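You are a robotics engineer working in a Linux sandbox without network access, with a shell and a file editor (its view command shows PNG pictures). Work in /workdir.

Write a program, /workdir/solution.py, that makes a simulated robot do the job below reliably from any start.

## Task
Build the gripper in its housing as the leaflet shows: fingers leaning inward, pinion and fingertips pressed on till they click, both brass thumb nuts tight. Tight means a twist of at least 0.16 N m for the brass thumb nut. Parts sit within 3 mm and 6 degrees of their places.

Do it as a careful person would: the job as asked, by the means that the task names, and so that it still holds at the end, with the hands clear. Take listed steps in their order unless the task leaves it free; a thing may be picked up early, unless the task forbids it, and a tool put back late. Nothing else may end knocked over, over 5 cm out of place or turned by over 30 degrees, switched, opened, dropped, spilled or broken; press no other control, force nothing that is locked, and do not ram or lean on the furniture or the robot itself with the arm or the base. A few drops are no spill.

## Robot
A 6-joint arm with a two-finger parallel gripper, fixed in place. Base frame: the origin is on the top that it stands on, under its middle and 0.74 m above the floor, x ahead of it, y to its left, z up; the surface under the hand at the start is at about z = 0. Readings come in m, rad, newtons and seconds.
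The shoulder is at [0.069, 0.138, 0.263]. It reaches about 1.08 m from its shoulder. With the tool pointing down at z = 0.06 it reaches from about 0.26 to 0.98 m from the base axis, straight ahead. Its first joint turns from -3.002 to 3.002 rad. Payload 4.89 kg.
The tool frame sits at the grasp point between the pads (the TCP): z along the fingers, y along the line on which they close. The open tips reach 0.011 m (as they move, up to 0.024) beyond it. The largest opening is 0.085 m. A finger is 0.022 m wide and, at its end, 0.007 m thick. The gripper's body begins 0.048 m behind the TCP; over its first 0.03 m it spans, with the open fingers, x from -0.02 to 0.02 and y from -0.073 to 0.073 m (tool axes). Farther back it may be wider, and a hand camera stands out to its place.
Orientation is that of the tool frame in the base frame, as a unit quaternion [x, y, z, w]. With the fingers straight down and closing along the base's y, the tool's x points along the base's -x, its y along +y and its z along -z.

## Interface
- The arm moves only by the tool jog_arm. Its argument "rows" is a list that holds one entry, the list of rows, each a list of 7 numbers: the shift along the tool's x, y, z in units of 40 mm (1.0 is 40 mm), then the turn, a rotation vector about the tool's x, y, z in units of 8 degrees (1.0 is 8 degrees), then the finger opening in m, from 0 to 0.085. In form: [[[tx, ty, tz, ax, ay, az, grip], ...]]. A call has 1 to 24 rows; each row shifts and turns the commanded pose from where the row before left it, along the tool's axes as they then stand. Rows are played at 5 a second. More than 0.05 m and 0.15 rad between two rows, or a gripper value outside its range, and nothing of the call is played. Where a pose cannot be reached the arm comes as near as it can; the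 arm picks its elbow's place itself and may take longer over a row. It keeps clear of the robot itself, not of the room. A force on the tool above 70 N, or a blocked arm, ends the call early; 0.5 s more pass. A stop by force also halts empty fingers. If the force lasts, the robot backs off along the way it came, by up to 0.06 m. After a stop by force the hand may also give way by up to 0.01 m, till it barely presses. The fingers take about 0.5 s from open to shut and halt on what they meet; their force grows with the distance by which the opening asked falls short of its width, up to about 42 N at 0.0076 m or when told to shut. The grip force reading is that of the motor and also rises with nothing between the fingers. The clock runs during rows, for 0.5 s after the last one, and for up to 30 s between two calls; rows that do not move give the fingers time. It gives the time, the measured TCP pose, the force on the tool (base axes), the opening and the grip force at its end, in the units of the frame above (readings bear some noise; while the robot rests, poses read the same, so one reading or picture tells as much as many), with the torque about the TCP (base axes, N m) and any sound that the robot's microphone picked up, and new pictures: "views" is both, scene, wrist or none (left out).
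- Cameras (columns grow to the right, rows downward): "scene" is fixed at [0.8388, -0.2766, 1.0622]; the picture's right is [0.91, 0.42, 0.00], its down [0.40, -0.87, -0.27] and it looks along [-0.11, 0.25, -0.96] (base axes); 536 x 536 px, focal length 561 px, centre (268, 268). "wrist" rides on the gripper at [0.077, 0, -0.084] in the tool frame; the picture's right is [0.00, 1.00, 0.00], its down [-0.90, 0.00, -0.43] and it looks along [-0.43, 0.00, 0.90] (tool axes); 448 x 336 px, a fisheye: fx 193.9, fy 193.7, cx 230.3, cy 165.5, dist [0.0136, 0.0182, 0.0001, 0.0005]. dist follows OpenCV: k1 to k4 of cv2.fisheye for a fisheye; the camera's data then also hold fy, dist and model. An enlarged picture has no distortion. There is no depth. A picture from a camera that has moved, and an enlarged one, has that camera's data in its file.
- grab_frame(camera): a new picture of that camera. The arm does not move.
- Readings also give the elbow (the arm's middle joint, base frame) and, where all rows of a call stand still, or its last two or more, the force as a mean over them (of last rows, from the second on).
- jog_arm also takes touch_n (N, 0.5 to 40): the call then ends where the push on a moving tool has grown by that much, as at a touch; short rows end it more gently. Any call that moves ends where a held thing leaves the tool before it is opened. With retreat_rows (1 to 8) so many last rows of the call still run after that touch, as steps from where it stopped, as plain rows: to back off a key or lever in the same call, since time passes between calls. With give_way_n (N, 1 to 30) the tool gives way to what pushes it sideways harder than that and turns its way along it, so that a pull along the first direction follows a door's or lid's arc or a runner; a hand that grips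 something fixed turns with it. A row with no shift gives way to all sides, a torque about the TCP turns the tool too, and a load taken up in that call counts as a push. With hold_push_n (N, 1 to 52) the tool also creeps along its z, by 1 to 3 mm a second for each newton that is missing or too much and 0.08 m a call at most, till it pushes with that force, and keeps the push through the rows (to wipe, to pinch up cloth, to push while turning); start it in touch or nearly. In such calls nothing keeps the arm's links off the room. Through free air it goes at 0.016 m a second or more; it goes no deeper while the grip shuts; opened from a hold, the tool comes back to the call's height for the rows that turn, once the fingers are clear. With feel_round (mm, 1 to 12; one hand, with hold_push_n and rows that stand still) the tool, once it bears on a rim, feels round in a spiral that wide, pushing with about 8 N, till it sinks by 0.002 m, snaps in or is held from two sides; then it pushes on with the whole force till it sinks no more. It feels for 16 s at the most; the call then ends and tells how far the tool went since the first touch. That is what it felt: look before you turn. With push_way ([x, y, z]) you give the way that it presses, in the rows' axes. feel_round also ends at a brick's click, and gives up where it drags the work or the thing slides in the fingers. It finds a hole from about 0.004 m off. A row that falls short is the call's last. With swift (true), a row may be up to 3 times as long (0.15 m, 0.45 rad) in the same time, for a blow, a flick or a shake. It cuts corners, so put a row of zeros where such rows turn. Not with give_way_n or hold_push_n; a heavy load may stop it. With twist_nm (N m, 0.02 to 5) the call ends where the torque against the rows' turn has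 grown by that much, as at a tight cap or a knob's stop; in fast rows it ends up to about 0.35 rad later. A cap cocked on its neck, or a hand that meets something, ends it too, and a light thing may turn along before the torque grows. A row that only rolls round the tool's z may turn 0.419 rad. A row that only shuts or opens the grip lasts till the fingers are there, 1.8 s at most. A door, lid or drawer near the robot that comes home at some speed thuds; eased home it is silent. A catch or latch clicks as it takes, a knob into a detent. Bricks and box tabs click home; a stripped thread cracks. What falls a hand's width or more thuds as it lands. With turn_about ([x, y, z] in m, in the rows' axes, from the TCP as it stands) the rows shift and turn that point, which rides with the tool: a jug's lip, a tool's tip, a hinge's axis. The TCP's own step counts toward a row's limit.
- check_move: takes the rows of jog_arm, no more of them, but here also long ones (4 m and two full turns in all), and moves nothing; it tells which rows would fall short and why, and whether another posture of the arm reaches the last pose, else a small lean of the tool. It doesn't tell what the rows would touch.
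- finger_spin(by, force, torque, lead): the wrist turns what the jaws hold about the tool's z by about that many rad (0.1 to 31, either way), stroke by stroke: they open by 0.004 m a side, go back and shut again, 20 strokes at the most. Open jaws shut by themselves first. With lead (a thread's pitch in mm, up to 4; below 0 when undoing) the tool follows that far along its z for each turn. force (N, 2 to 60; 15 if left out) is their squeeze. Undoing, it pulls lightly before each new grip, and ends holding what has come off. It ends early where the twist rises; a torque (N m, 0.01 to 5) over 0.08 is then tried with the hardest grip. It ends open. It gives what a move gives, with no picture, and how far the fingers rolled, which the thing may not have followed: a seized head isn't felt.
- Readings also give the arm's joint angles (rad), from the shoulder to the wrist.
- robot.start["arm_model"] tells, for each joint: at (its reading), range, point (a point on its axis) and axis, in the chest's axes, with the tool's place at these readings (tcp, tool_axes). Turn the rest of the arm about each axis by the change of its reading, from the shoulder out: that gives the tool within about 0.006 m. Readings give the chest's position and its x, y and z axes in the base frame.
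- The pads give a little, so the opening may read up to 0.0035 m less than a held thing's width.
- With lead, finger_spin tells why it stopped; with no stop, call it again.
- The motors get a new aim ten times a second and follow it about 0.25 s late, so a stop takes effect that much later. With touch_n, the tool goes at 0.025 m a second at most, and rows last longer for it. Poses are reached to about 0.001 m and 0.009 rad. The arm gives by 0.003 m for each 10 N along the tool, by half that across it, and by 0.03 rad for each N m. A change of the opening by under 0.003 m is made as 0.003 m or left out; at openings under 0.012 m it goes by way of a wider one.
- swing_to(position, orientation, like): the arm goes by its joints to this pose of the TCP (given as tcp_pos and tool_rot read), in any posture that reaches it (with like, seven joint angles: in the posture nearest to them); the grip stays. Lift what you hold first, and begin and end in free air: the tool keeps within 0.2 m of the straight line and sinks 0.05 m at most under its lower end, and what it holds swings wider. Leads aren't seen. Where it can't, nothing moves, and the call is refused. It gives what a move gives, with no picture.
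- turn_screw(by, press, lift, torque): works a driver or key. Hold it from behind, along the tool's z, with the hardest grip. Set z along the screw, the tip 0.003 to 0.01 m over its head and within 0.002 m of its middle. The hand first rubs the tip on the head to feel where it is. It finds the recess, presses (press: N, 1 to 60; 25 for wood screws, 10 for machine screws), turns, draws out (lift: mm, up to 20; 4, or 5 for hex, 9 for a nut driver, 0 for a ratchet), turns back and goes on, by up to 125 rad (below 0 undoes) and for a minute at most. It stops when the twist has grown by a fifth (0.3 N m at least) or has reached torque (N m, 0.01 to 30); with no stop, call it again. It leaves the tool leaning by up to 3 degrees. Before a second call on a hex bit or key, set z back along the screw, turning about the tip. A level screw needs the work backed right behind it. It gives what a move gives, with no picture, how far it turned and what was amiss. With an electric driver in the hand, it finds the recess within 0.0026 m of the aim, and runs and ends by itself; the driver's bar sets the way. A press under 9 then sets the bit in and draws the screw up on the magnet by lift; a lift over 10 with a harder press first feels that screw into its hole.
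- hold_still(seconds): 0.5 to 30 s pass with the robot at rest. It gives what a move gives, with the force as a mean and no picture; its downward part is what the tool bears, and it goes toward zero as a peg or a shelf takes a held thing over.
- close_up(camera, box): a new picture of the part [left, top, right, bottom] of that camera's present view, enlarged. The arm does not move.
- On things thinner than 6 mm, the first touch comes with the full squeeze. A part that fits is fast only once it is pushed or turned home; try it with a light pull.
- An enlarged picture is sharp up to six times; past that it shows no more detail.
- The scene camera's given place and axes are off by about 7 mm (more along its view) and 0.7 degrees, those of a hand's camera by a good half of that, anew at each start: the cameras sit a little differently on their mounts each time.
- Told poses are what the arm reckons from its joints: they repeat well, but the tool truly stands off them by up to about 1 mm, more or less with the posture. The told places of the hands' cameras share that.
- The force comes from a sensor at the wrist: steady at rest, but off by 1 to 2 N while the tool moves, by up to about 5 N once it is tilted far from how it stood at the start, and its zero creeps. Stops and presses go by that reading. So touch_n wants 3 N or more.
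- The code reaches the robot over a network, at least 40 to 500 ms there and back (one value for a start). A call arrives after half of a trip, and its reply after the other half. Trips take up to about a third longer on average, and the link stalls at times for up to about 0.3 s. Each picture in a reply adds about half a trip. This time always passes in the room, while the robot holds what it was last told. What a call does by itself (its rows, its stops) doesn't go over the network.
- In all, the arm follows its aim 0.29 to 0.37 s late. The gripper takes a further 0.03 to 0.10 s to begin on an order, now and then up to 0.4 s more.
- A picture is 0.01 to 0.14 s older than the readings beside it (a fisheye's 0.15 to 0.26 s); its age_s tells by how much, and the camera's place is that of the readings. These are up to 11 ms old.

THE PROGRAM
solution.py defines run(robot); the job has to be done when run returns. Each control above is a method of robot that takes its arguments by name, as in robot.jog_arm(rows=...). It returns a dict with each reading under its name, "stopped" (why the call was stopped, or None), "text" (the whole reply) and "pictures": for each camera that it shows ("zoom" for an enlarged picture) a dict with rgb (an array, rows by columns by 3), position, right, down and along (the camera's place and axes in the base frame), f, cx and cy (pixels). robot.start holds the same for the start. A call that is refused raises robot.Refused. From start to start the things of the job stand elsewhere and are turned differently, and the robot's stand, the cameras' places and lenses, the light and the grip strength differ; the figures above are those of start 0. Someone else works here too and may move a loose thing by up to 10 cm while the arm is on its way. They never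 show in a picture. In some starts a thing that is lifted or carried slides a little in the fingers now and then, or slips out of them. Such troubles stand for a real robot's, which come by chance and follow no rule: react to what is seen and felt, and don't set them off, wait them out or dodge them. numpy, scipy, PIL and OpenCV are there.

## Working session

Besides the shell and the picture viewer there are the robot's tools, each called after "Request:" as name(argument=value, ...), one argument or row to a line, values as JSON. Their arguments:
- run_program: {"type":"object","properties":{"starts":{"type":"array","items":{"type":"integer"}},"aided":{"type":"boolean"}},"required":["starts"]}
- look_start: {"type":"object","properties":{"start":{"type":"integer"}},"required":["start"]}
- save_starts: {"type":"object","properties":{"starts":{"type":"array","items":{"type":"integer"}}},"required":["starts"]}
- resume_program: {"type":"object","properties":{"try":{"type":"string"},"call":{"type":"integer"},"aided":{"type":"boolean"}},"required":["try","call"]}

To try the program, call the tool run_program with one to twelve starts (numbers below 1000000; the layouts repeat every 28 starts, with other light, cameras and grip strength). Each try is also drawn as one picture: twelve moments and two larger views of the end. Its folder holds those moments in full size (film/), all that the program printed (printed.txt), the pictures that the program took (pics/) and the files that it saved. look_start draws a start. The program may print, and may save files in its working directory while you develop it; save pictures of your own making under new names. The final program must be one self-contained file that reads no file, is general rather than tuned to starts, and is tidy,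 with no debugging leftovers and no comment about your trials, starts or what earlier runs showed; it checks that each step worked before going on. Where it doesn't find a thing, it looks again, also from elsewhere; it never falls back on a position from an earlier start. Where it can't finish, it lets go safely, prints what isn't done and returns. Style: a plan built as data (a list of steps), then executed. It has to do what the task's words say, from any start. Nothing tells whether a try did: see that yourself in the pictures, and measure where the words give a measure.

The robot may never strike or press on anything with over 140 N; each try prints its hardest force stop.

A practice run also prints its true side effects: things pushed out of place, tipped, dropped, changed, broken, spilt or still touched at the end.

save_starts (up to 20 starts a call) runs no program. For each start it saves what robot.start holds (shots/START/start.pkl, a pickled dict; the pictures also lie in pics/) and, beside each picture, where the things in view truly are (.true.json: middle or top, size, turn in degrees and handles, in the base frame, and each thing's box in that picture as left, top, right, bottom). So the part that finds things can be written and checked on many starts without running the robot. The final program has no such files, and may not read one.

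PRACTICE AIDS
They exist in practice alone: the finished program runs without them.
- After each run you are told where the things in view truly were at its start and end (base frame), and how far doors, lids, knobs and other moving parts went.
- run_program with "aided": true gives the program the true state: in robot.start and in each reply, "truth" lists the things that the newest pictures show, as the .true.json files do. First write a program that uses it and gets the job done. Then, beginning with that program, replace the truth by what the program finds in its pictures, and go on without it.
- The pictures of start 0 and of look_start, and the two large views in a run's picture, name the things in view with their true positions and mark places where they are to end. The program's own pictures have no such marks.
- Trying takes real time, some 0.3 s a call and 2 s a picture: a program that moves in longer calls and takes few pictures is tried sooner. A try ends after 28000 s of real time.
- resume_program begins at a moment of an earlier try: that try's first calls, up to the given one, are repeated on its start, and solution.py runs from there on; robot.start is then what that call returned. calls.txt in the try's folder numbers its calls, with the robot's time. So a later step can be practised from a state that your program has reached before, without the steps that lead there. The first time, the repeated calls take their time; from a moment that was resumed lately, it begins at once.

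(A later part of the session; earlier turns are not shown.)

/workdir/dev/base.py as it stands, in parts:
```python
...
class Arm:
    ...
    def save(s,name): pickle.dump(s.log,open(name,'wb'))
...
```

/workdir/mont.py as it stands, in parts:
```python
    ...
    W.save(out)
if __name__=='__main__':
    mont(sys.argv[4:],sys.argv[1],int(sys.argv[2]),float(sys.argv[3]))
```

View /workdir/pics/m1.png

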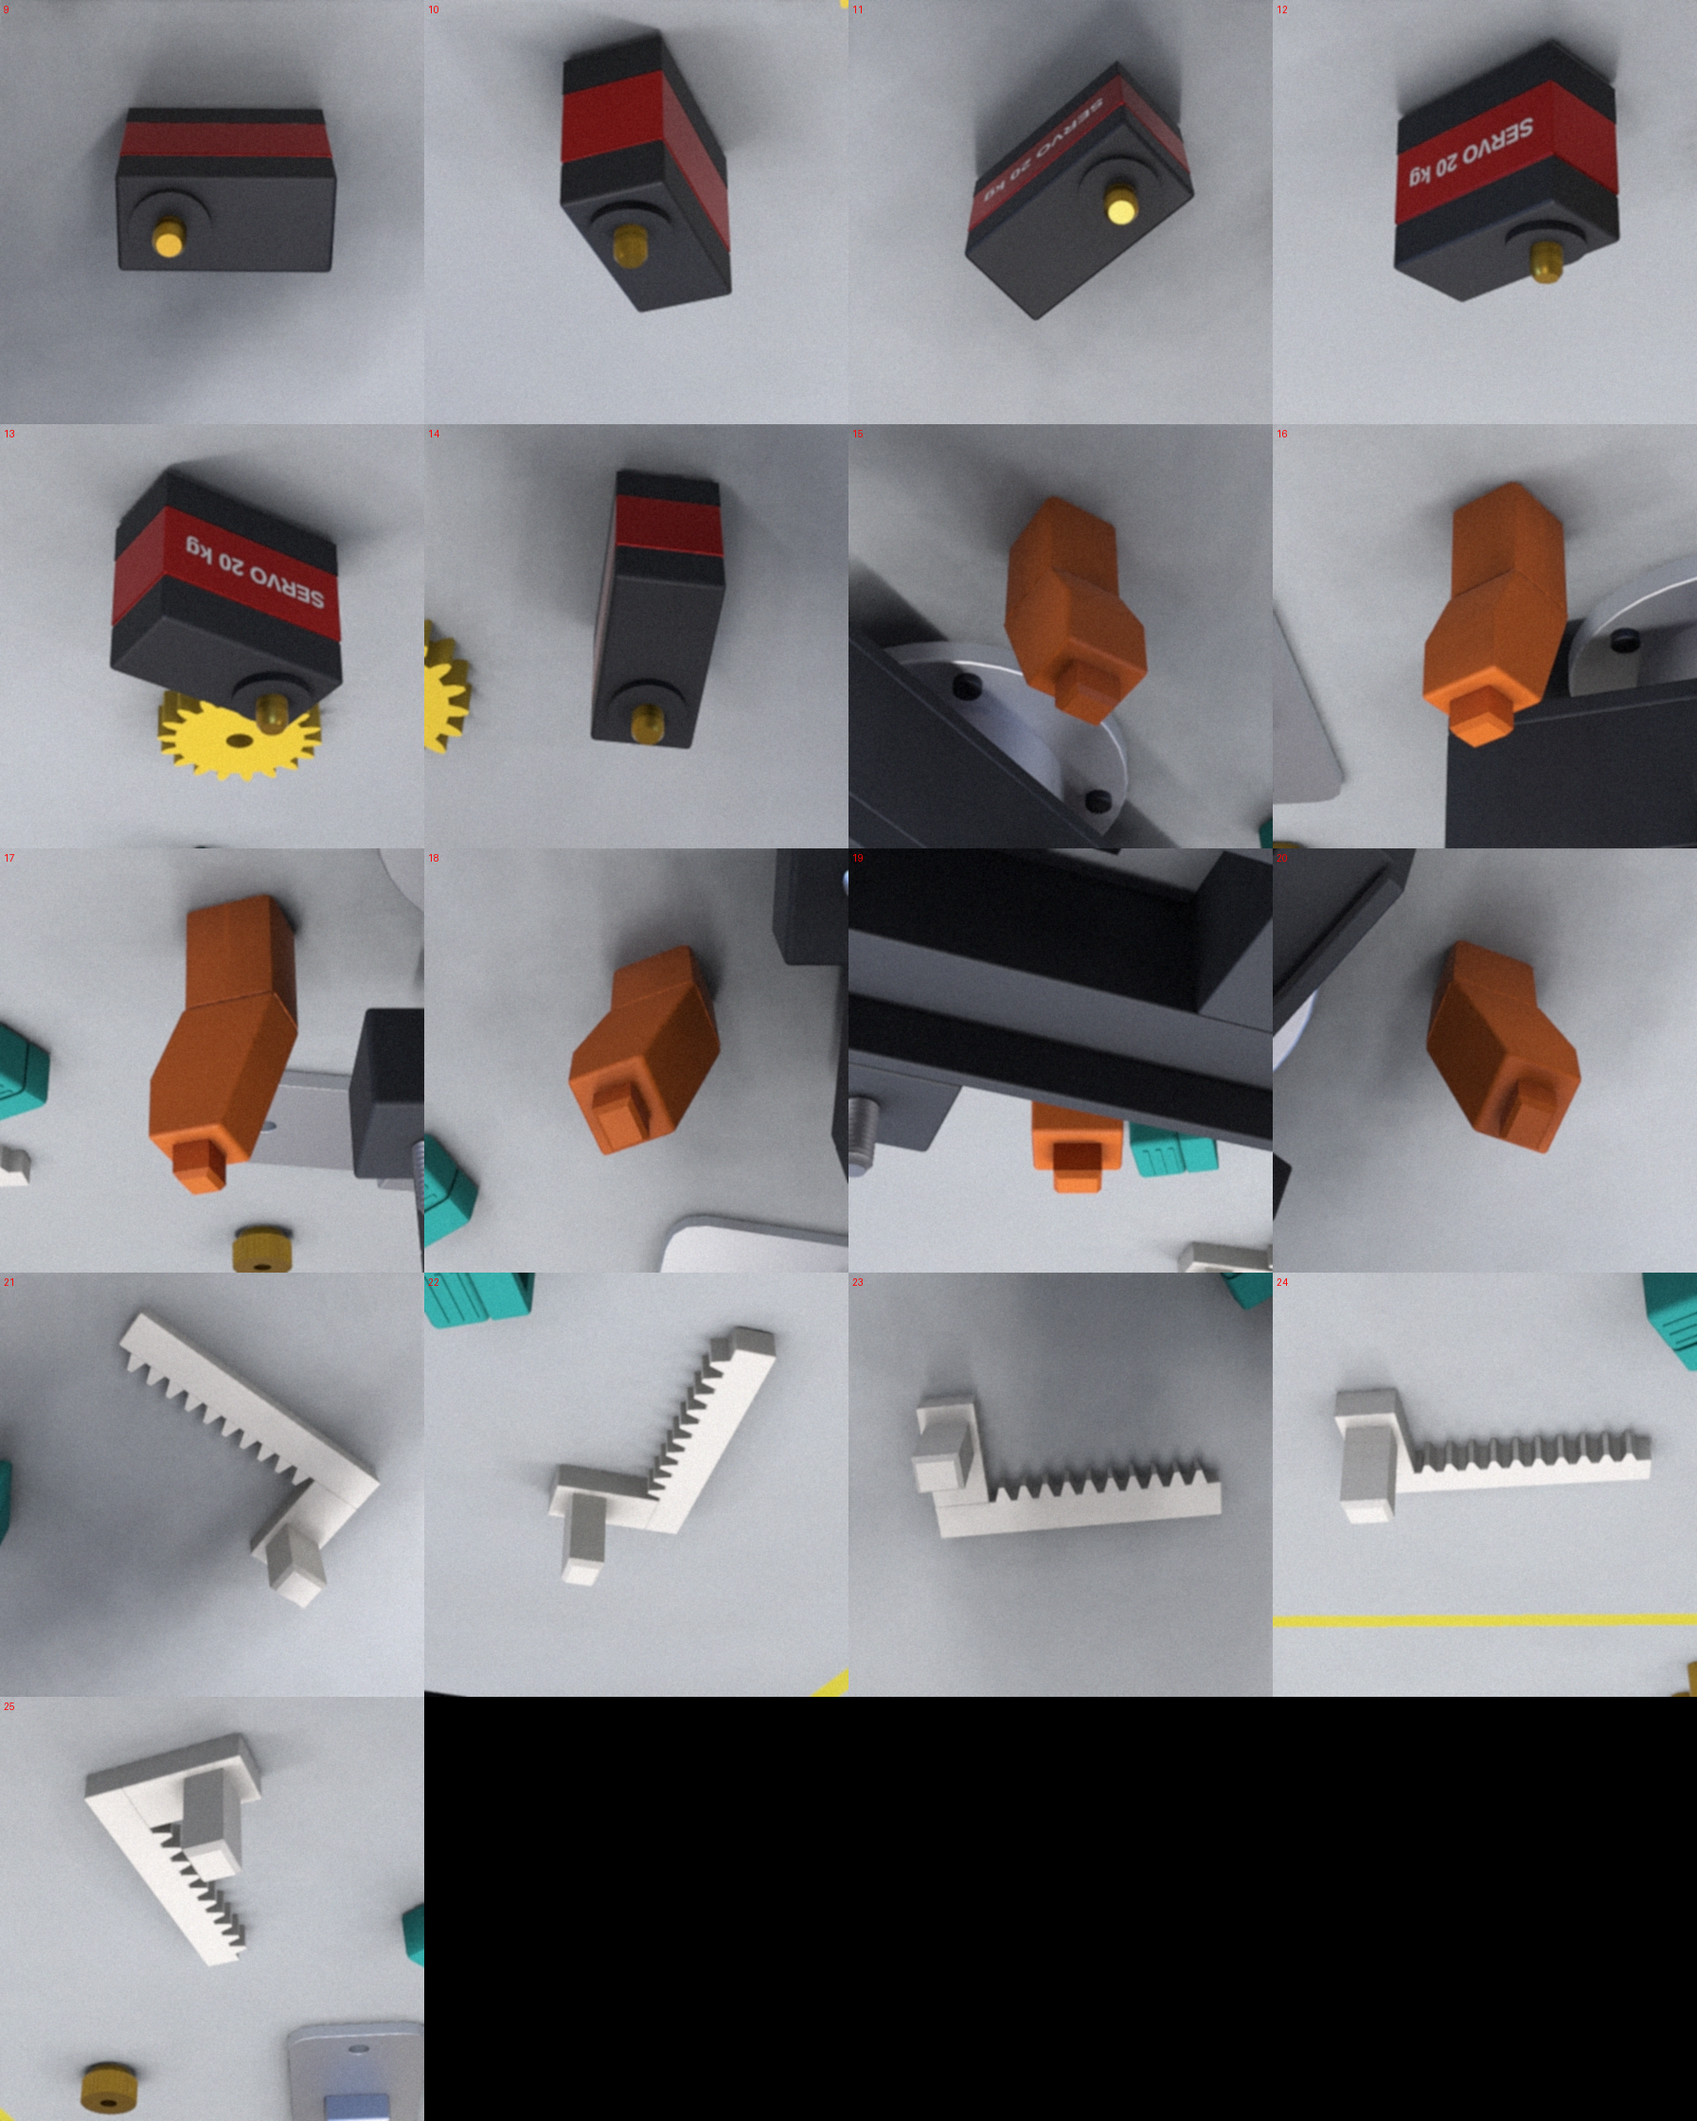

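View /workdir/pics/m2.png

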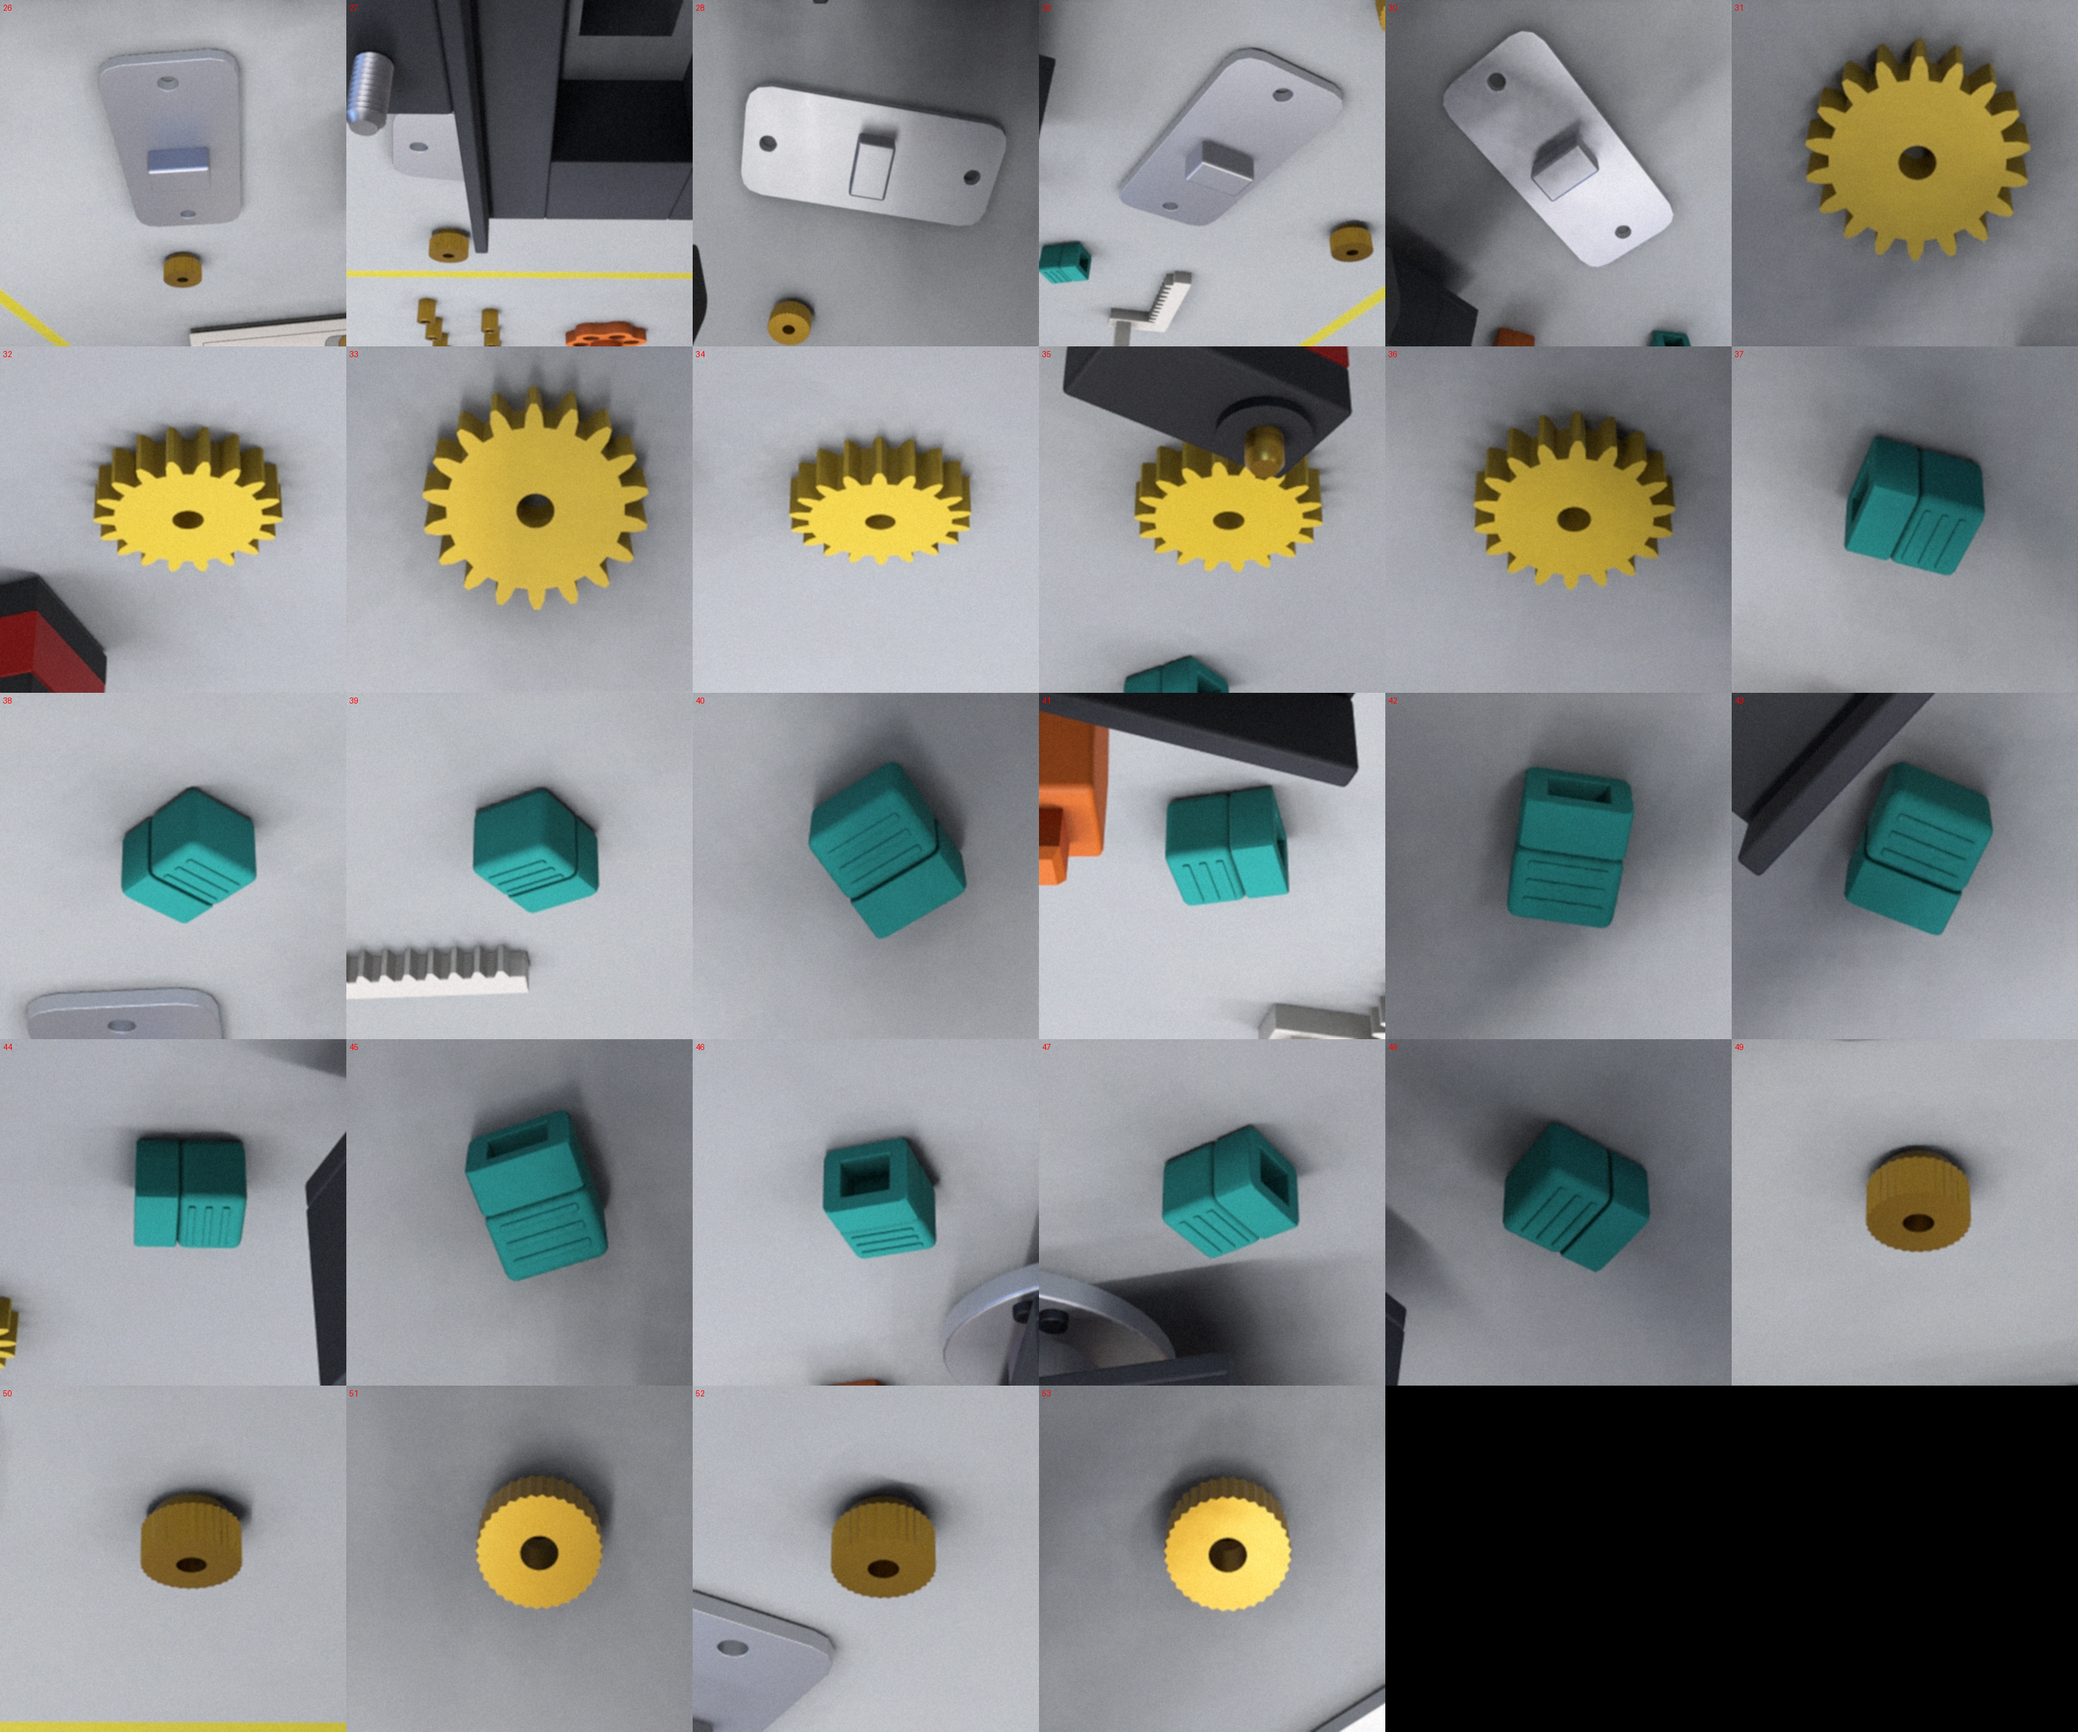

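```bash
cd /workdir; python3 - <<'EOF'
import pickle,numpy as np
np.set_printoptions(precision=1,suppress=True)
L=pickle.load(open('runs/004_start0/e1.pkl','rb'))
def tri(obs):
    A=np.zeros((3,3));b=np.zeros(3)
    for i,u,v in obs:
        p=L[i]; d=p['along']+p['right']*(u-p['cx'])/p['f']+p['down']*(v-p['cy'])/p['f']; d/=np.linalg.norm(d)
        M=np.eye(3)-np.outer(d,d); A+=M; b+=M@p['position']
    return np.linalg.solve(A,b)*1000
P={'wall x-y-':[(0,150,77),(2,387,181),(4,90,294)],
'wall x+y-':[(0,173,341),(2,88,181),(4,344,294)],
'wall x-y+':[(0,305,77),(2,362,294),(4,66,182)],
'wall x+y+':[(0,283,341),(2,108,294),(4,365,182)],
'stud y-':[(0,136,242),(2,238,160),(4,216,321)],
'stud y+':[(0,318,241),(2,236,320),(4,215,160)],
'ear y- x- out':[(0,120,208),(2,266,133),(4,194,324)],
'ear y- x+ out':[(0,123,256),(2,209,133),(4,238,324)],
'well x-y-':[(1,152,13),(4,91,261),(2,319,208)],
'well x+y-':[(1,166,387),(2,156,208),(4,297,261)],
'well x+y+':[(1,294,387),(2,160,260),(4,301,208),(3,62,301)],
'pocket x+y+':[(1,267,290),(3,134,239),(7,273,104)],
'pocket x-y+':[(1,270,147),(3,288,239),(7,255,253)],
'pocket x-y-':[(1,189,147),(5,171,241)],
'pocket x+y-':[(1,192,290),(5,325,241),(7,284,116)],
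'pocketfloor x-y-':[(5,172,218),(7,257,238)],
'wellfloor x+y+':[(3,77,262),(1,289,340)],
'deck x- y- inner':[(0,163,78),(2,373,190),(4,95,283)],
}
for k,o in P.items(): print(k,tri(o))
EOF
```

```text
wall x-y- [682.7 -53.9  78.5]
wall x+y- [836.7 -53.9  78.1]
wall x-y+ [682.7  15.5  78.7]
wall x+y+ [836.5  16.2  78.7]
stud y- [759.6 -66.5  88.8]
stud y+ [759.6  28.2  87.9]
ear y- x- out [745.3 -77.   77.3]
ear y- x+ out [773.4 -77.6  78.1]
well x-y- [705.3 -33.6  80.9]
well x+y- [806.6 -35.8  69.1]
well x+y+ [806.3  -2.4  68.7]
pocket x+y+ [790.4 -16.   52. ]
pocket x-y+ [750.4 -16.9  53.2]
pocket x-y- [749.5 -29.7  44.6]
pocket x+y- [790.8 -29.9  44.7]
pocketfloor x-y- [748.8 -30.7  26.7]
wellfloor x+y+ [806.1  -2.   45.2]
deck x- y- inner [684.6 -48.6  73.1]
```

```bash
cd /workdir; cat > dev/vis.py <<'EOF'
import numpy as np, cv2
from scipy.spatial import ConvexHull
from scipy.spatial.transform import Rotation as Rot
MM=1e-3
def frame(p=(0,0,0),rv=(0,0,0)):
    T=np.eye(4); T[:3,:3]=Rot.from_rotvec(rv).as_matrix(); T[:3,3]=p; return T
def apply(T,P): return np.asarray(P)@T[:3,:3].T+T[:3,3]
inv=np.linalg.inv
def rect(x0,x1,y0,y1,z): return [(x0,y0,z),(x1,y0,z),(x1,y1,z),(x0,y1,z)]
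def box(x0,x1,y0,y1,z0,z1): return rect(x0,x1,y0,y1,z0)+rect(x0,x1,y0,y1,z1)
def ring(x,y,z,r,n=24):
    return [(x+r*np.cos(a),y+r*np.sin(a),z) for a in np.arange(n)*2*np.pi/n]
def rod(x,y,r,z0,z1,n=24): return ring(x,y,z0,r,n)+ring(x,y,z1,r,n)
def rounded(corners,r):
    """hull of balls set into the corners"""
    C=np.array(corners,float); ball=np.array([(i,j,k) for i in(-1,0,1) for j in(-1,0,1) for k in(-1,0,1) if i or j or k],float)
    ball/=np.linalg.norm(ball,axis=1)[:,None]
    return (C[:,None]+r*ball).reshape(-1,3)

class Model:
    def __init__(self,solids,lines=(),spacing=0.8):
        solids=[np.array(s,float)*MM for s in solids]
        self.solids=solids
        hulls=[ConvexHull(s) for s in solids]
        self.planes=[np.unique(h.equations.round(7),axis=0) for h in hulls]
        edges=[]; base=0
        for s,h in zip(solids,hulls):
            for i,near in enumerate(h.neighbors):
                for k,j in enumerate(near):
                    n0,n1=h.equations[i,:3],h.equations[j,:3]
                    if i<j and n0@n1<0.9999:
                        a,b=np.delete(h.simplices[i],k)+base
                        edges.append((a,b,n0,n1))
            base+=len(s)
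        hull_edges=len(edges)
        V=list(solids)
        for pts,n in lines:
            V.append(np.array(pts,float)*MM)
            edges+=[(base+i,base+(i+1)%len(pts),np.array(n,float),np.array(n,float)) for i in range(len(pts) if len(pts)>2 else 1)]
            base+=len(pts)
        self.V=V=np.vstack(V)
        rows=[]
        for e,(a,b,n0,n1) in enumerate(edges):
            L=np.linalg.norm(V[a]-V[b]); n=int(round(L/(spacing*MM)))
            rows+=[(a,b,(i+.5)/n,e>=hull_edges,*n0,*n1) for i in range(n)]
        rows=np.array(rows); a,b=rows[:,0].astype(int),rows[:,1].astype(int); t=rows[:,2:3]
        line=rows[:,3]>0; N0,N1=rows[:,4:7],rows[:,7:10]
        P=V[a]*(1-t)+V[b]*t; c=(N0*N1).sum(1)[:,None]
        free=np.ones(len(P),bool)
        for A,B in((N0,N1),(N1,N0)):
            along=A*c-B; along/=np.linalg.norm(along,axis=1)[:,None]+1e-9
            free&=~self.inside(P+0.1*MM*A+0.1*MM*along)
        k=free|line
        self.a,self.b,self.t=a[k],b[k],t[k]
        self.P,self.N0,self.N1=P[k],N0[k],N1[k]
        D=V[b]-V[a]; self.D=(D/np.linalg.norm(D,axis=1)[:,None])[k]
        self.sharp=(line|(c[:,0]<0.6))[k]
    def inside(self,P,margin=0.0):
        out=np.zeros(len(P),bool)
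        for E in self.planes: out|=(P@E[:,:3].T+E[:,3]).max(1)<margin
        return out
    def hides(self,eye,P,margin=-0.15*MM):
        out=np.zeros(len(P),bool)
        for E in self.planes:
            d0=E[:,:3]@eye+E[:,3]-margin; rate=(P-eye)@E[:,:3].T
            t=-d0/np.where(abs(rate)<1e-12,1e-12,rate)
            enter=np.where(rate<0,t,0).max(1); leave=np.where(rate>=0,t,1).min(1)
            out|=np.maximum(enter,0)<np.minimum(leave,1)
        return out
    def visible(self,T,others=()):
        eye=inv(T)[:3,3]; ray=eye-self.P
        f0,f1=(ray*self.N0).sum(1)>0,(ray*self.N1).sum(1)>0
        k=np.flatnonzero((f0!=f1)|(f0&self.sharp))
        k=k[~self.hides(eye,self.P[k])]
        for m,U in others:
            k=k[~m.hides(inv(U)[:3,3],apply(inv(U)@T,self.P[k]),0.5*MM)]
        return k

class View:
    def __init__(self,p):
        self.rgb=p['rgb']; self.f=p['f']; self.c=np.array([p['cx'],p['cy']])
        self.told=np.eye(4); self.told[:3,:3]=Rot.from_matrix(np.array([p['right'],p['down'],p['along']]).T).as_matrix(); self.told[:3,3]=p['position']
        self.img=cv2.GaussianBlur(self.rgb.astype(np.float32),(0,0),0.8)
        self.T=p.get('T')
    def pixel(self,Q): return self.c-0.5+self.f*Q[...,:2]/Q[...,2:]
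    def sample(self,uv):
        uv=uv.astype(np.float32)
        return cv2.remap(self.img,uv[...,0],uv[...,1],cv2.INTER_LINEAR,borderMode=cv2.BORDER_REPLICATE)
    def edges(self,model,T,reach,others=()):
        k=model.visible(T,others)
        u=self.pixel(apply(T,model.P[k])); t=self.pixel(apply(T,model.P[k]+1e-4*model.D[k]))-u
        ok=((u>3)&(u<np.array(self.rgb.shape[1::-1])-4)).all(1)
        k,u,t=k[ok],u[ok],t[ok]
        if not len(k): return k,u,u,np.zeros(0),np.zeros(0)
        t/=np.linalg.norm(t,axis=1)[:,None]+1e-12; n=t[:,::-1]*[1,-1]
        s=np.arange(-reach-2,reach+3.0)
        line=u[:,None]+n[:,None]*s[:,None]
        prof=sum(self.sample(line+t[:,None]*w) for w in(-1.5,0,1.5))/3
        g=np.linalg.norm(prof[:,2:]-prof[:,:-2],axis=2)/2
        mid=g[:,1:-1]; s=s[2:-2]
        score=np.where((mid>=g[:,2:])&(mid>=g[:,:-2]),np.sqrt(mid)*np.exp(-.5*(s/(.7*reach))**2),0)
        j=score.argmax(1); i=np.arange(len(k))
        lo,pk,hi=g[i,j],g[i,j+1],g[i,j+2]
        off=s[j]+np.clip(.5*(lo-hi)/np.minimum(lo-2*pk+hi,-1e-6),-.5,.5)
        w=np.where(score[i,j]>0,np.clip((pk-2)/8,0,1),0)
        return k,u+n*off[:,None],n,w,off
EOF
cat > dev/models.py <<'EOF'
from vis import *
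UP=(0,0,1)
def housing(p):
    S=[];Ls=[]
    L,W,wi,zt,zd,zb=p['L'],p['W'],p['wi'],p['zt'],p['zd'],p['zb']
    wx,wy,zw=p['wx'],p['wy'],p['zw']; x0,x1,py,zp=p['px0'],p['px1'],p['py'],p['zp']
    for s in(1,-1):
        S+=[box(-L,L,s*wi,s*W,zb,zt),box(-L,L,s*wy,s*wi,zb,zd),box(s*wx,s*L,-wy,wy,zb,zd),
            box(-wx,wx,s*py,s*wy,zb,zw),box(-p['ex'],p['ex'],s*W,s*p['ey'],p['eb'],p['ez']),
            rod(0,s*p['sy'],p['sr'],p['ez'],p['sz']-p['sc'])+ring(0,s*p['sy'],p['sz'],p['sr2'])]
    S+=[box(-wx,x0,-py,py,zb,zw),box(x1,wx,-py,py,zb,zw),box(x0,x1,-py,py,zb,zp)]
    return S,Ls
P_housing=dict(L=77,W=35,wi=32,zt=78.5,zd=69.5,zb=30,wx=47,wy=16.5,zw=45,px0=-10.5,px1=30.5,py=10.5,zp=34,ex=14,ey=59,eb=62,ez=78,sy=47,sr=3,sz=92,sc=1.5,sr2=2)
def servo(p):
    return [box(p['x0'],p['x1'],-p['w'],p['w'],0,p['h']),rod(0,0,p['br'],p['h'],p['bz']),rod(0,0,p['sr'],p['bz'],p['sz']-p['sc'])+ring(0,0,p['sz'],p['sr2'])],\
        [([a,b],n) for z in(p['r0'],p['r1']) for a,b,n in zip(rect(p['x0'],p['x1'],-p['w'],p['w'],z),np.roll(rect(p['x0'],p['x1'],-p['w'],p['w'],z),-1,0),[(0,-1,0),(1,0,0),(0,1,0),(-1,0,0)])]
P_servo=dict(x0=-10,x1=30,w=10,h=36,br=7.5,bz=38,sr=3,sz=44,sc=1,sr2=2.2,r0=9,r1=27)
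def pinion(p):
    S=[rod(0,0,p['rr'],0,p['h'],36)]
    for i in range(18):
        t=[(x,s*y,z) for x,y in((p['rr']-.5,p['w0']),(p['rp'],p['w1']),(p['ro'],p['w2'])) for s in(1,-1) for z in(0,p['h'])]
        S.append(apply(frame(rv=(0,0,i*np.pi/9)),t))
    return S,[(ring(0,0,p['h'],p['bore'],16),UP)]
P_pinion=dict(rr=15.5,rp=18,ro=20,h=9,w0=1.7,w1=1.35,w2=.5,bore=3.1)
def rack(p):
    h=p['h']; a=p['a']
    S=[box(p['x0'],p['x1'],p['y0'],p['y1'],0,h),box(p['x0'],p['ax'],p['y1'],p['ay'],0,h),
       box(-a,a,-p['b'],p['b'],h,p['z']-p['c'])+rect(-a+p['c2'],a-p['c2'],-p['b']+p['c2'],p['b']-p['c2'],p['z'])]
    for i in range(10):
        x=p['t0']+i*p['pitch']
        S.append([(x+s*w,y,z) for w,y in((p['w0'],p['y1']),(p['w1'],p['ty'])) for s in(1,-1) for z in(0,h)])
    return S,[]
P_rack=dict(h=8,a=5,b=5,x0=-8,x1=75,y0=-31,y1=-21,ax=8,ay=10,z=32,c=2,c2=1.5,t0=12,pitch=6.283,w0=2.2,w1=.7,ty=-16.5)
def plate(p):
    r=p['r']; out=[(sx*(p['W']-r+r*np.cos(a)),sy*(p['L']-r+r*np.sin(a)),z) for sx in(1,-1) for sy in(1,-1) for a in np.linspace(0,np.pi/2,5) for z in(0,p['h'])]
    return [out,box(-p['kx'],p['kx'],-p['ky'],p['ky'],p['h'],p['kz'])],[(ring(0,s*p['sy'],p['h'],p['hr'],16),UP) for s in(1,-1)]
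P_plate=dict(W=26,L=57,r=10,h=4,kx=12,ky=7,kz=17,sy=47,hr=3.6)
def nut(p):
    return [rod(0,0,p['r'],p['z0'],p['h'],32),rod(0,0,p['r0'],0,p['z0'])],[(ring(0,0,p['h'],p['bore'],16),UP)]
P_nut=dict(r=10.8,z0=3,h=13,r0=8,bore=3.2)
def finger(p):
    a,b,r=p['a'],p['b'],p['r']; d=p['d']
    return [rounded(box(-a+r,a-r,-b+r,b-r,r,p['z1']),r),rounded(rect(-a+r,a-r,-b+r,b-r,p['z1'])+rect(d-p['a2']+r,d+p['a2']-r,-p['b2']+r,p['b2']-r,p['z2']-r),r),
      box(p['pd']-p['pa'],p['pd']+p['pa'],-p['pb'],p['pb'],p['z2'],p['z3']-p['c'])+rect(p['pd']-p['pa']+p['c2'],p['pd']+p['pa']-p['c2'],-p['pb']+p['c2'],p['pb']-p['c2'],p['z3'])],[]
P_finger=dict(a=9,b=9.5,r=1.,d=12,z1=28,z2=56,a2=7,b2=9.5,pd=12,pa=3.5,pb=5,z3=64,c=1.2,c2=.8)
def tip(p):
    a,b,r=p['a'],p['b'],p['r']
    return [box(-p['a0'],p['a0'],-p['b0'],p['b0'],0,p['z1']),rounded(box(-a+r,a-r,-b+r,b-r,p['z1']+r,p['z2']-r),r)],[(rect(-p['sa'],p['sa'],-p['sb'],p['sb'],0),(0,0,-1))]
P_tip=dict(a0=7.8,b0=9.3,a=7.8,b=9.3,r=1.6,z1=10,z2=23,sa=4,sb=5.5)
EOF
cat > dev/measure.py <<'EOF'
import sys,pickle,numpy as np
from models import *
from PIL import Image
np.set_printoptions(precision=2,suppress=True,linewidth=170)
def draw(views,items,out,cols=4,scale=1):
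    tiles=[]
    for v,it in zip(views,items):
        im=cv2.resize(v.rgb,None,fx=scale,fy=scale,interpolation=cv2.INTER_CUBIC).copy()
        for m,T in it:
            for u in v.pixel(apply(T,m.P[m.visible(T)])):
                x,y=np.round((u+.5)*scale-.5).astype(int)
                if 0<=x<im.shape[1] and 0<=y<im.shape[0]: im[y:y+1+(scale>1),x:x+1+(scale>1)]=(0,255,0)
        tiles.append(cv2.resize(im,(int(448*scale),)*2) if im.shape[0]!=int(448*scale) else im)
    while len(tiles)%cols: tiles.append(tiles[0]*0)
    Image.fromarray(np.vstack([np.hstack(tiles[i:i+cols]) for i in range(0,len(tiles),cols)])).save(out)
def allV(fn,p):
    S,L=fn(p); return np.vstack([np.array(s,float) for s in S]+[np.array(l[0],float) for l in L])*MM
def pfit(views,fn,P0,place,x0,sig,reaches,fixed=(),psig=2.0,others=lambda x,i:()):
    keys=[k for k in P0 if k not in fixed]; n=len(x0)
    z0=np.r_[x0,[P0[k] for k in keys]].astype(float); z=z0.copy(); S=np.r_[sig,[psig]*len(keys)]
    par=lambda z:{**P0,**dict(zip(keys,z[n:]))}
    for R,free in reaches:
        m=Model(*fn(par(z)))
        obs=[v.edges(m,place(z[:n],i),R,others(z[:n],i)) for i,v in enumerate(views)]
        def res(z):
            V=allV(fn,par(z)); P=V[m.a]*(1-m.t)+V[m.b]*m.t
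            return np.concatenate([((v.pixel(apply(place(z[:n],i),P[o[0]]))-o[1])*o[2]).sum(1) for i,(v,o) in enumerate(zip(views,obs))])
        w0=np.concatenate([o[3] for o in obs]); r=res(z); act=np.arange(len(z) if free else n)
        J=np.array([(res(z+np.eye(len(z))[j]*S[j]*1e-3)-r)/1e-3 for j in act]).T
        d=np.zeros(len(act))
        for _ in range(6):
            w=w0/(1+((r+J@d)/(R/4))**2)**2*0.2
            d=np.linalg.solve(J.T@(J*w[:,None])+np.eye(len(act)),-J.T@(w*r)-((z-z0)/S)[act])
        z[act]+=d*S[act]
    r=res(z); print('inl',np.mean((abs(r)<1)&(w0>0)).round(2),'med',np.median(abs(r[w0>0])).round(2),len(r))
    return z[:n],{k:round(float(v),2) for k,v in par(z).items()}
if __name__=='__main__':
    L=pickle.load(open('../runs/005_start8/e2.pkl','rb'))
    views=[View(p) for p in L[:9]]
    place=lambda x,i:inv(views[i].told@frame(x[:3],x[3:6]))@frame(x[6:9],(0,0,x[9]))
    x0=[0]*6+[0.7125,0.036,0,0.0]
    draw(views,[[(Model(*housing(P_housing)),place(x0,i))] for i in range(9)],'../pics/m1.png',5)
EOF
cd dev; python3 measure.py
```

```text
(no output)
```

View /workdir/pics/m1.png

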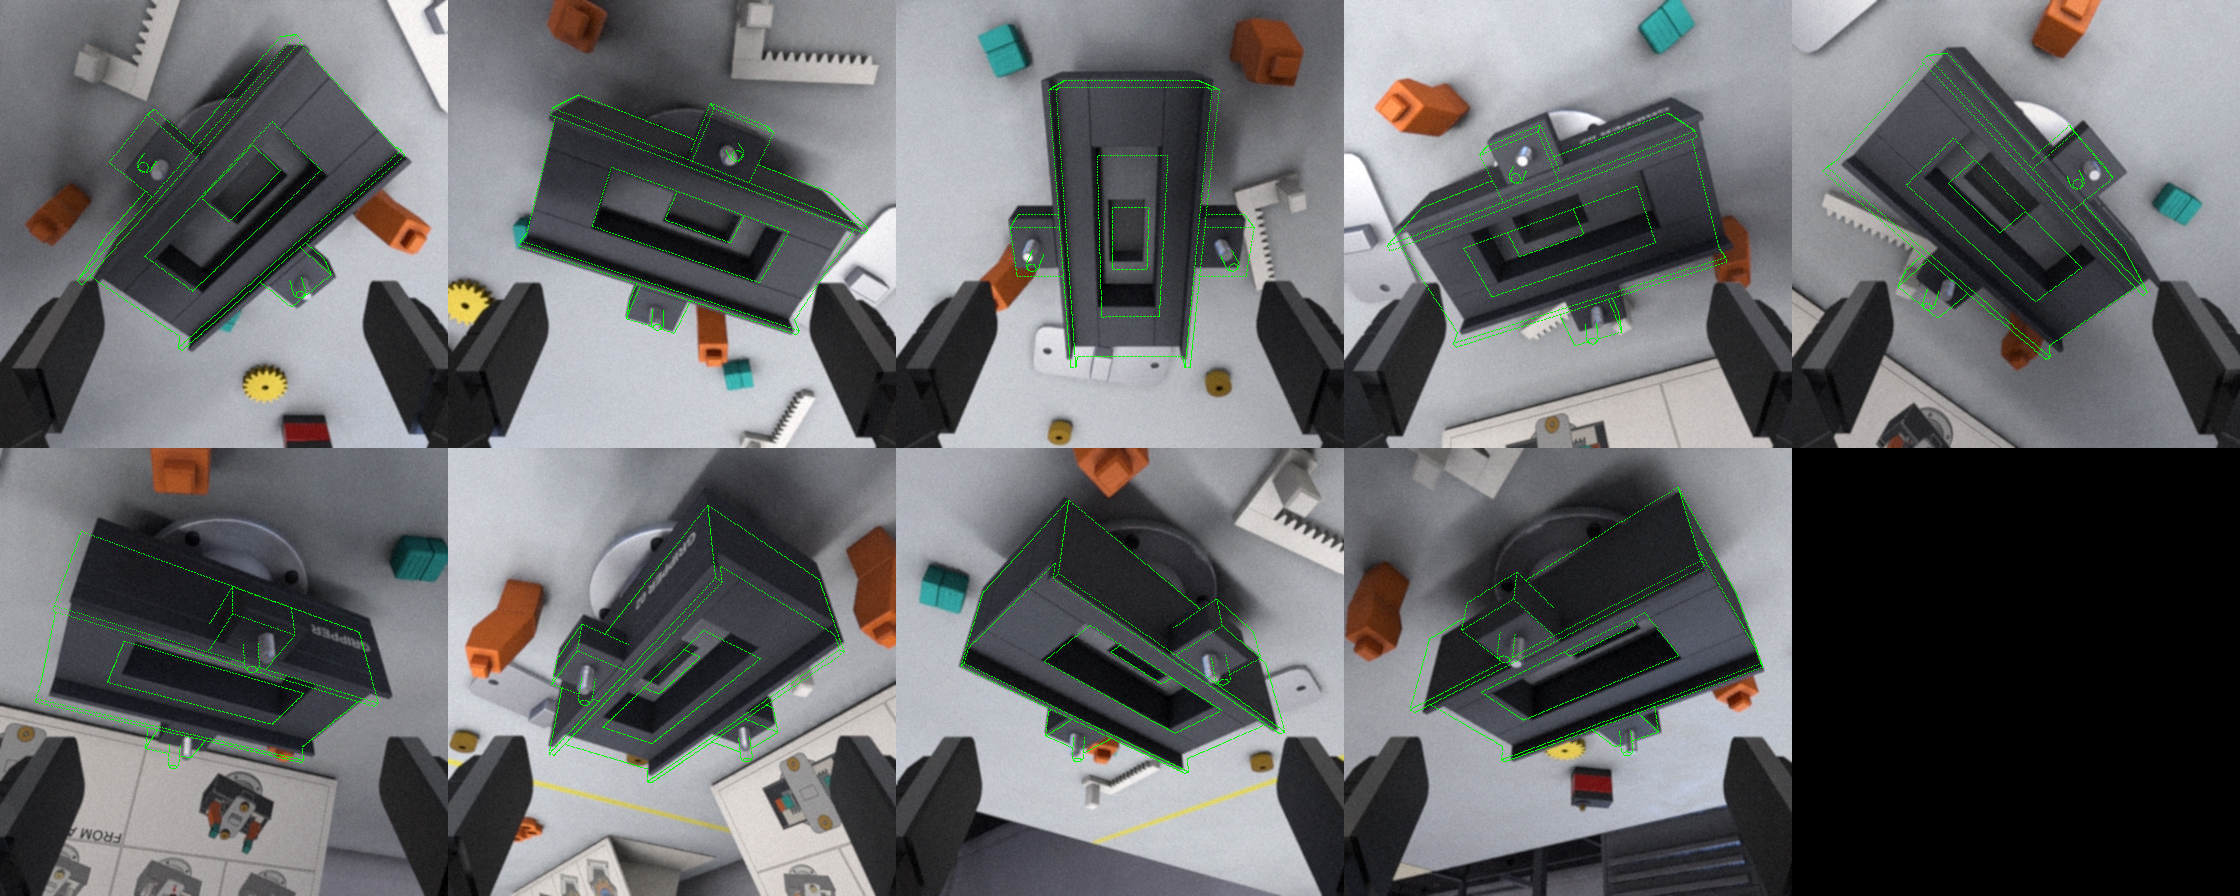

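```bash
cd /workdir/dev; cat > m1.py <<'EOF'
from measure import *
L=pickle.load(open('../runs/005_start8/e2.pkl','rb'))
views=[View(p) for p in L[:9]]
place=lambda x,i:inv(views[i].told@frame(x[:3],x[3:6]))@frame(x[6:9],(0,0,x[9]))
x0=[0]*6+[0.7125,0.036,0,0.0]
sig=[.004]*3+[.008]*3+[.01,.01,1e-6,.05]
x,P=pfit(views,housing,P_housing,place,x0,sig,[(20,0),(20,0),(14,0),(10,0),(8,0),(6,1),(6,1),(4,1),(4,1),(3,1),(3,1),(2,1)])
print(x[:3]*1000,np.degrees(x[3:6]),x[6:9]*1000,np.degrees(x[9])); print(P)
pickle.dump((x,P),open('h8.pkl','wb'))
m=Model(*housing(P))
draw([views[i] for i in(1,2,6)],[[(m,place(x,i))] for i in (1,2,6)],'../pics/m1.png',3,1.5)
EOF
time python3 m1.py
```

```text
inl 0.84 med 0.28 18204
[-1.88  1.67  0.26] [-0.45 -0.17 -0.19] [709.96  30.96   0.  ] 0.34981275491707475
{'L': 75.41, 'W': 34.62, 'wi': 31.57, 'zt': 80.29, 'zd': 70.54, 'zb': 27.81, 'wx': 45.8, 'wy': 16.4, 'zw': 46.98, 'px0': -10.29, 'px1': 30.08, 'py': 10.06, 'zp': 34.0, 'ex': 13.64, 'ey': 56.49, 'eb': 63.43, 'ez': 80.3, 'sy': 45.87, 'sr': 3.03, 'sz': 92.74, 'sc': 2.88, 'sr2': 2.07}
real	0m5.291s
user	0m7.347s
sys	0m0.176s
```

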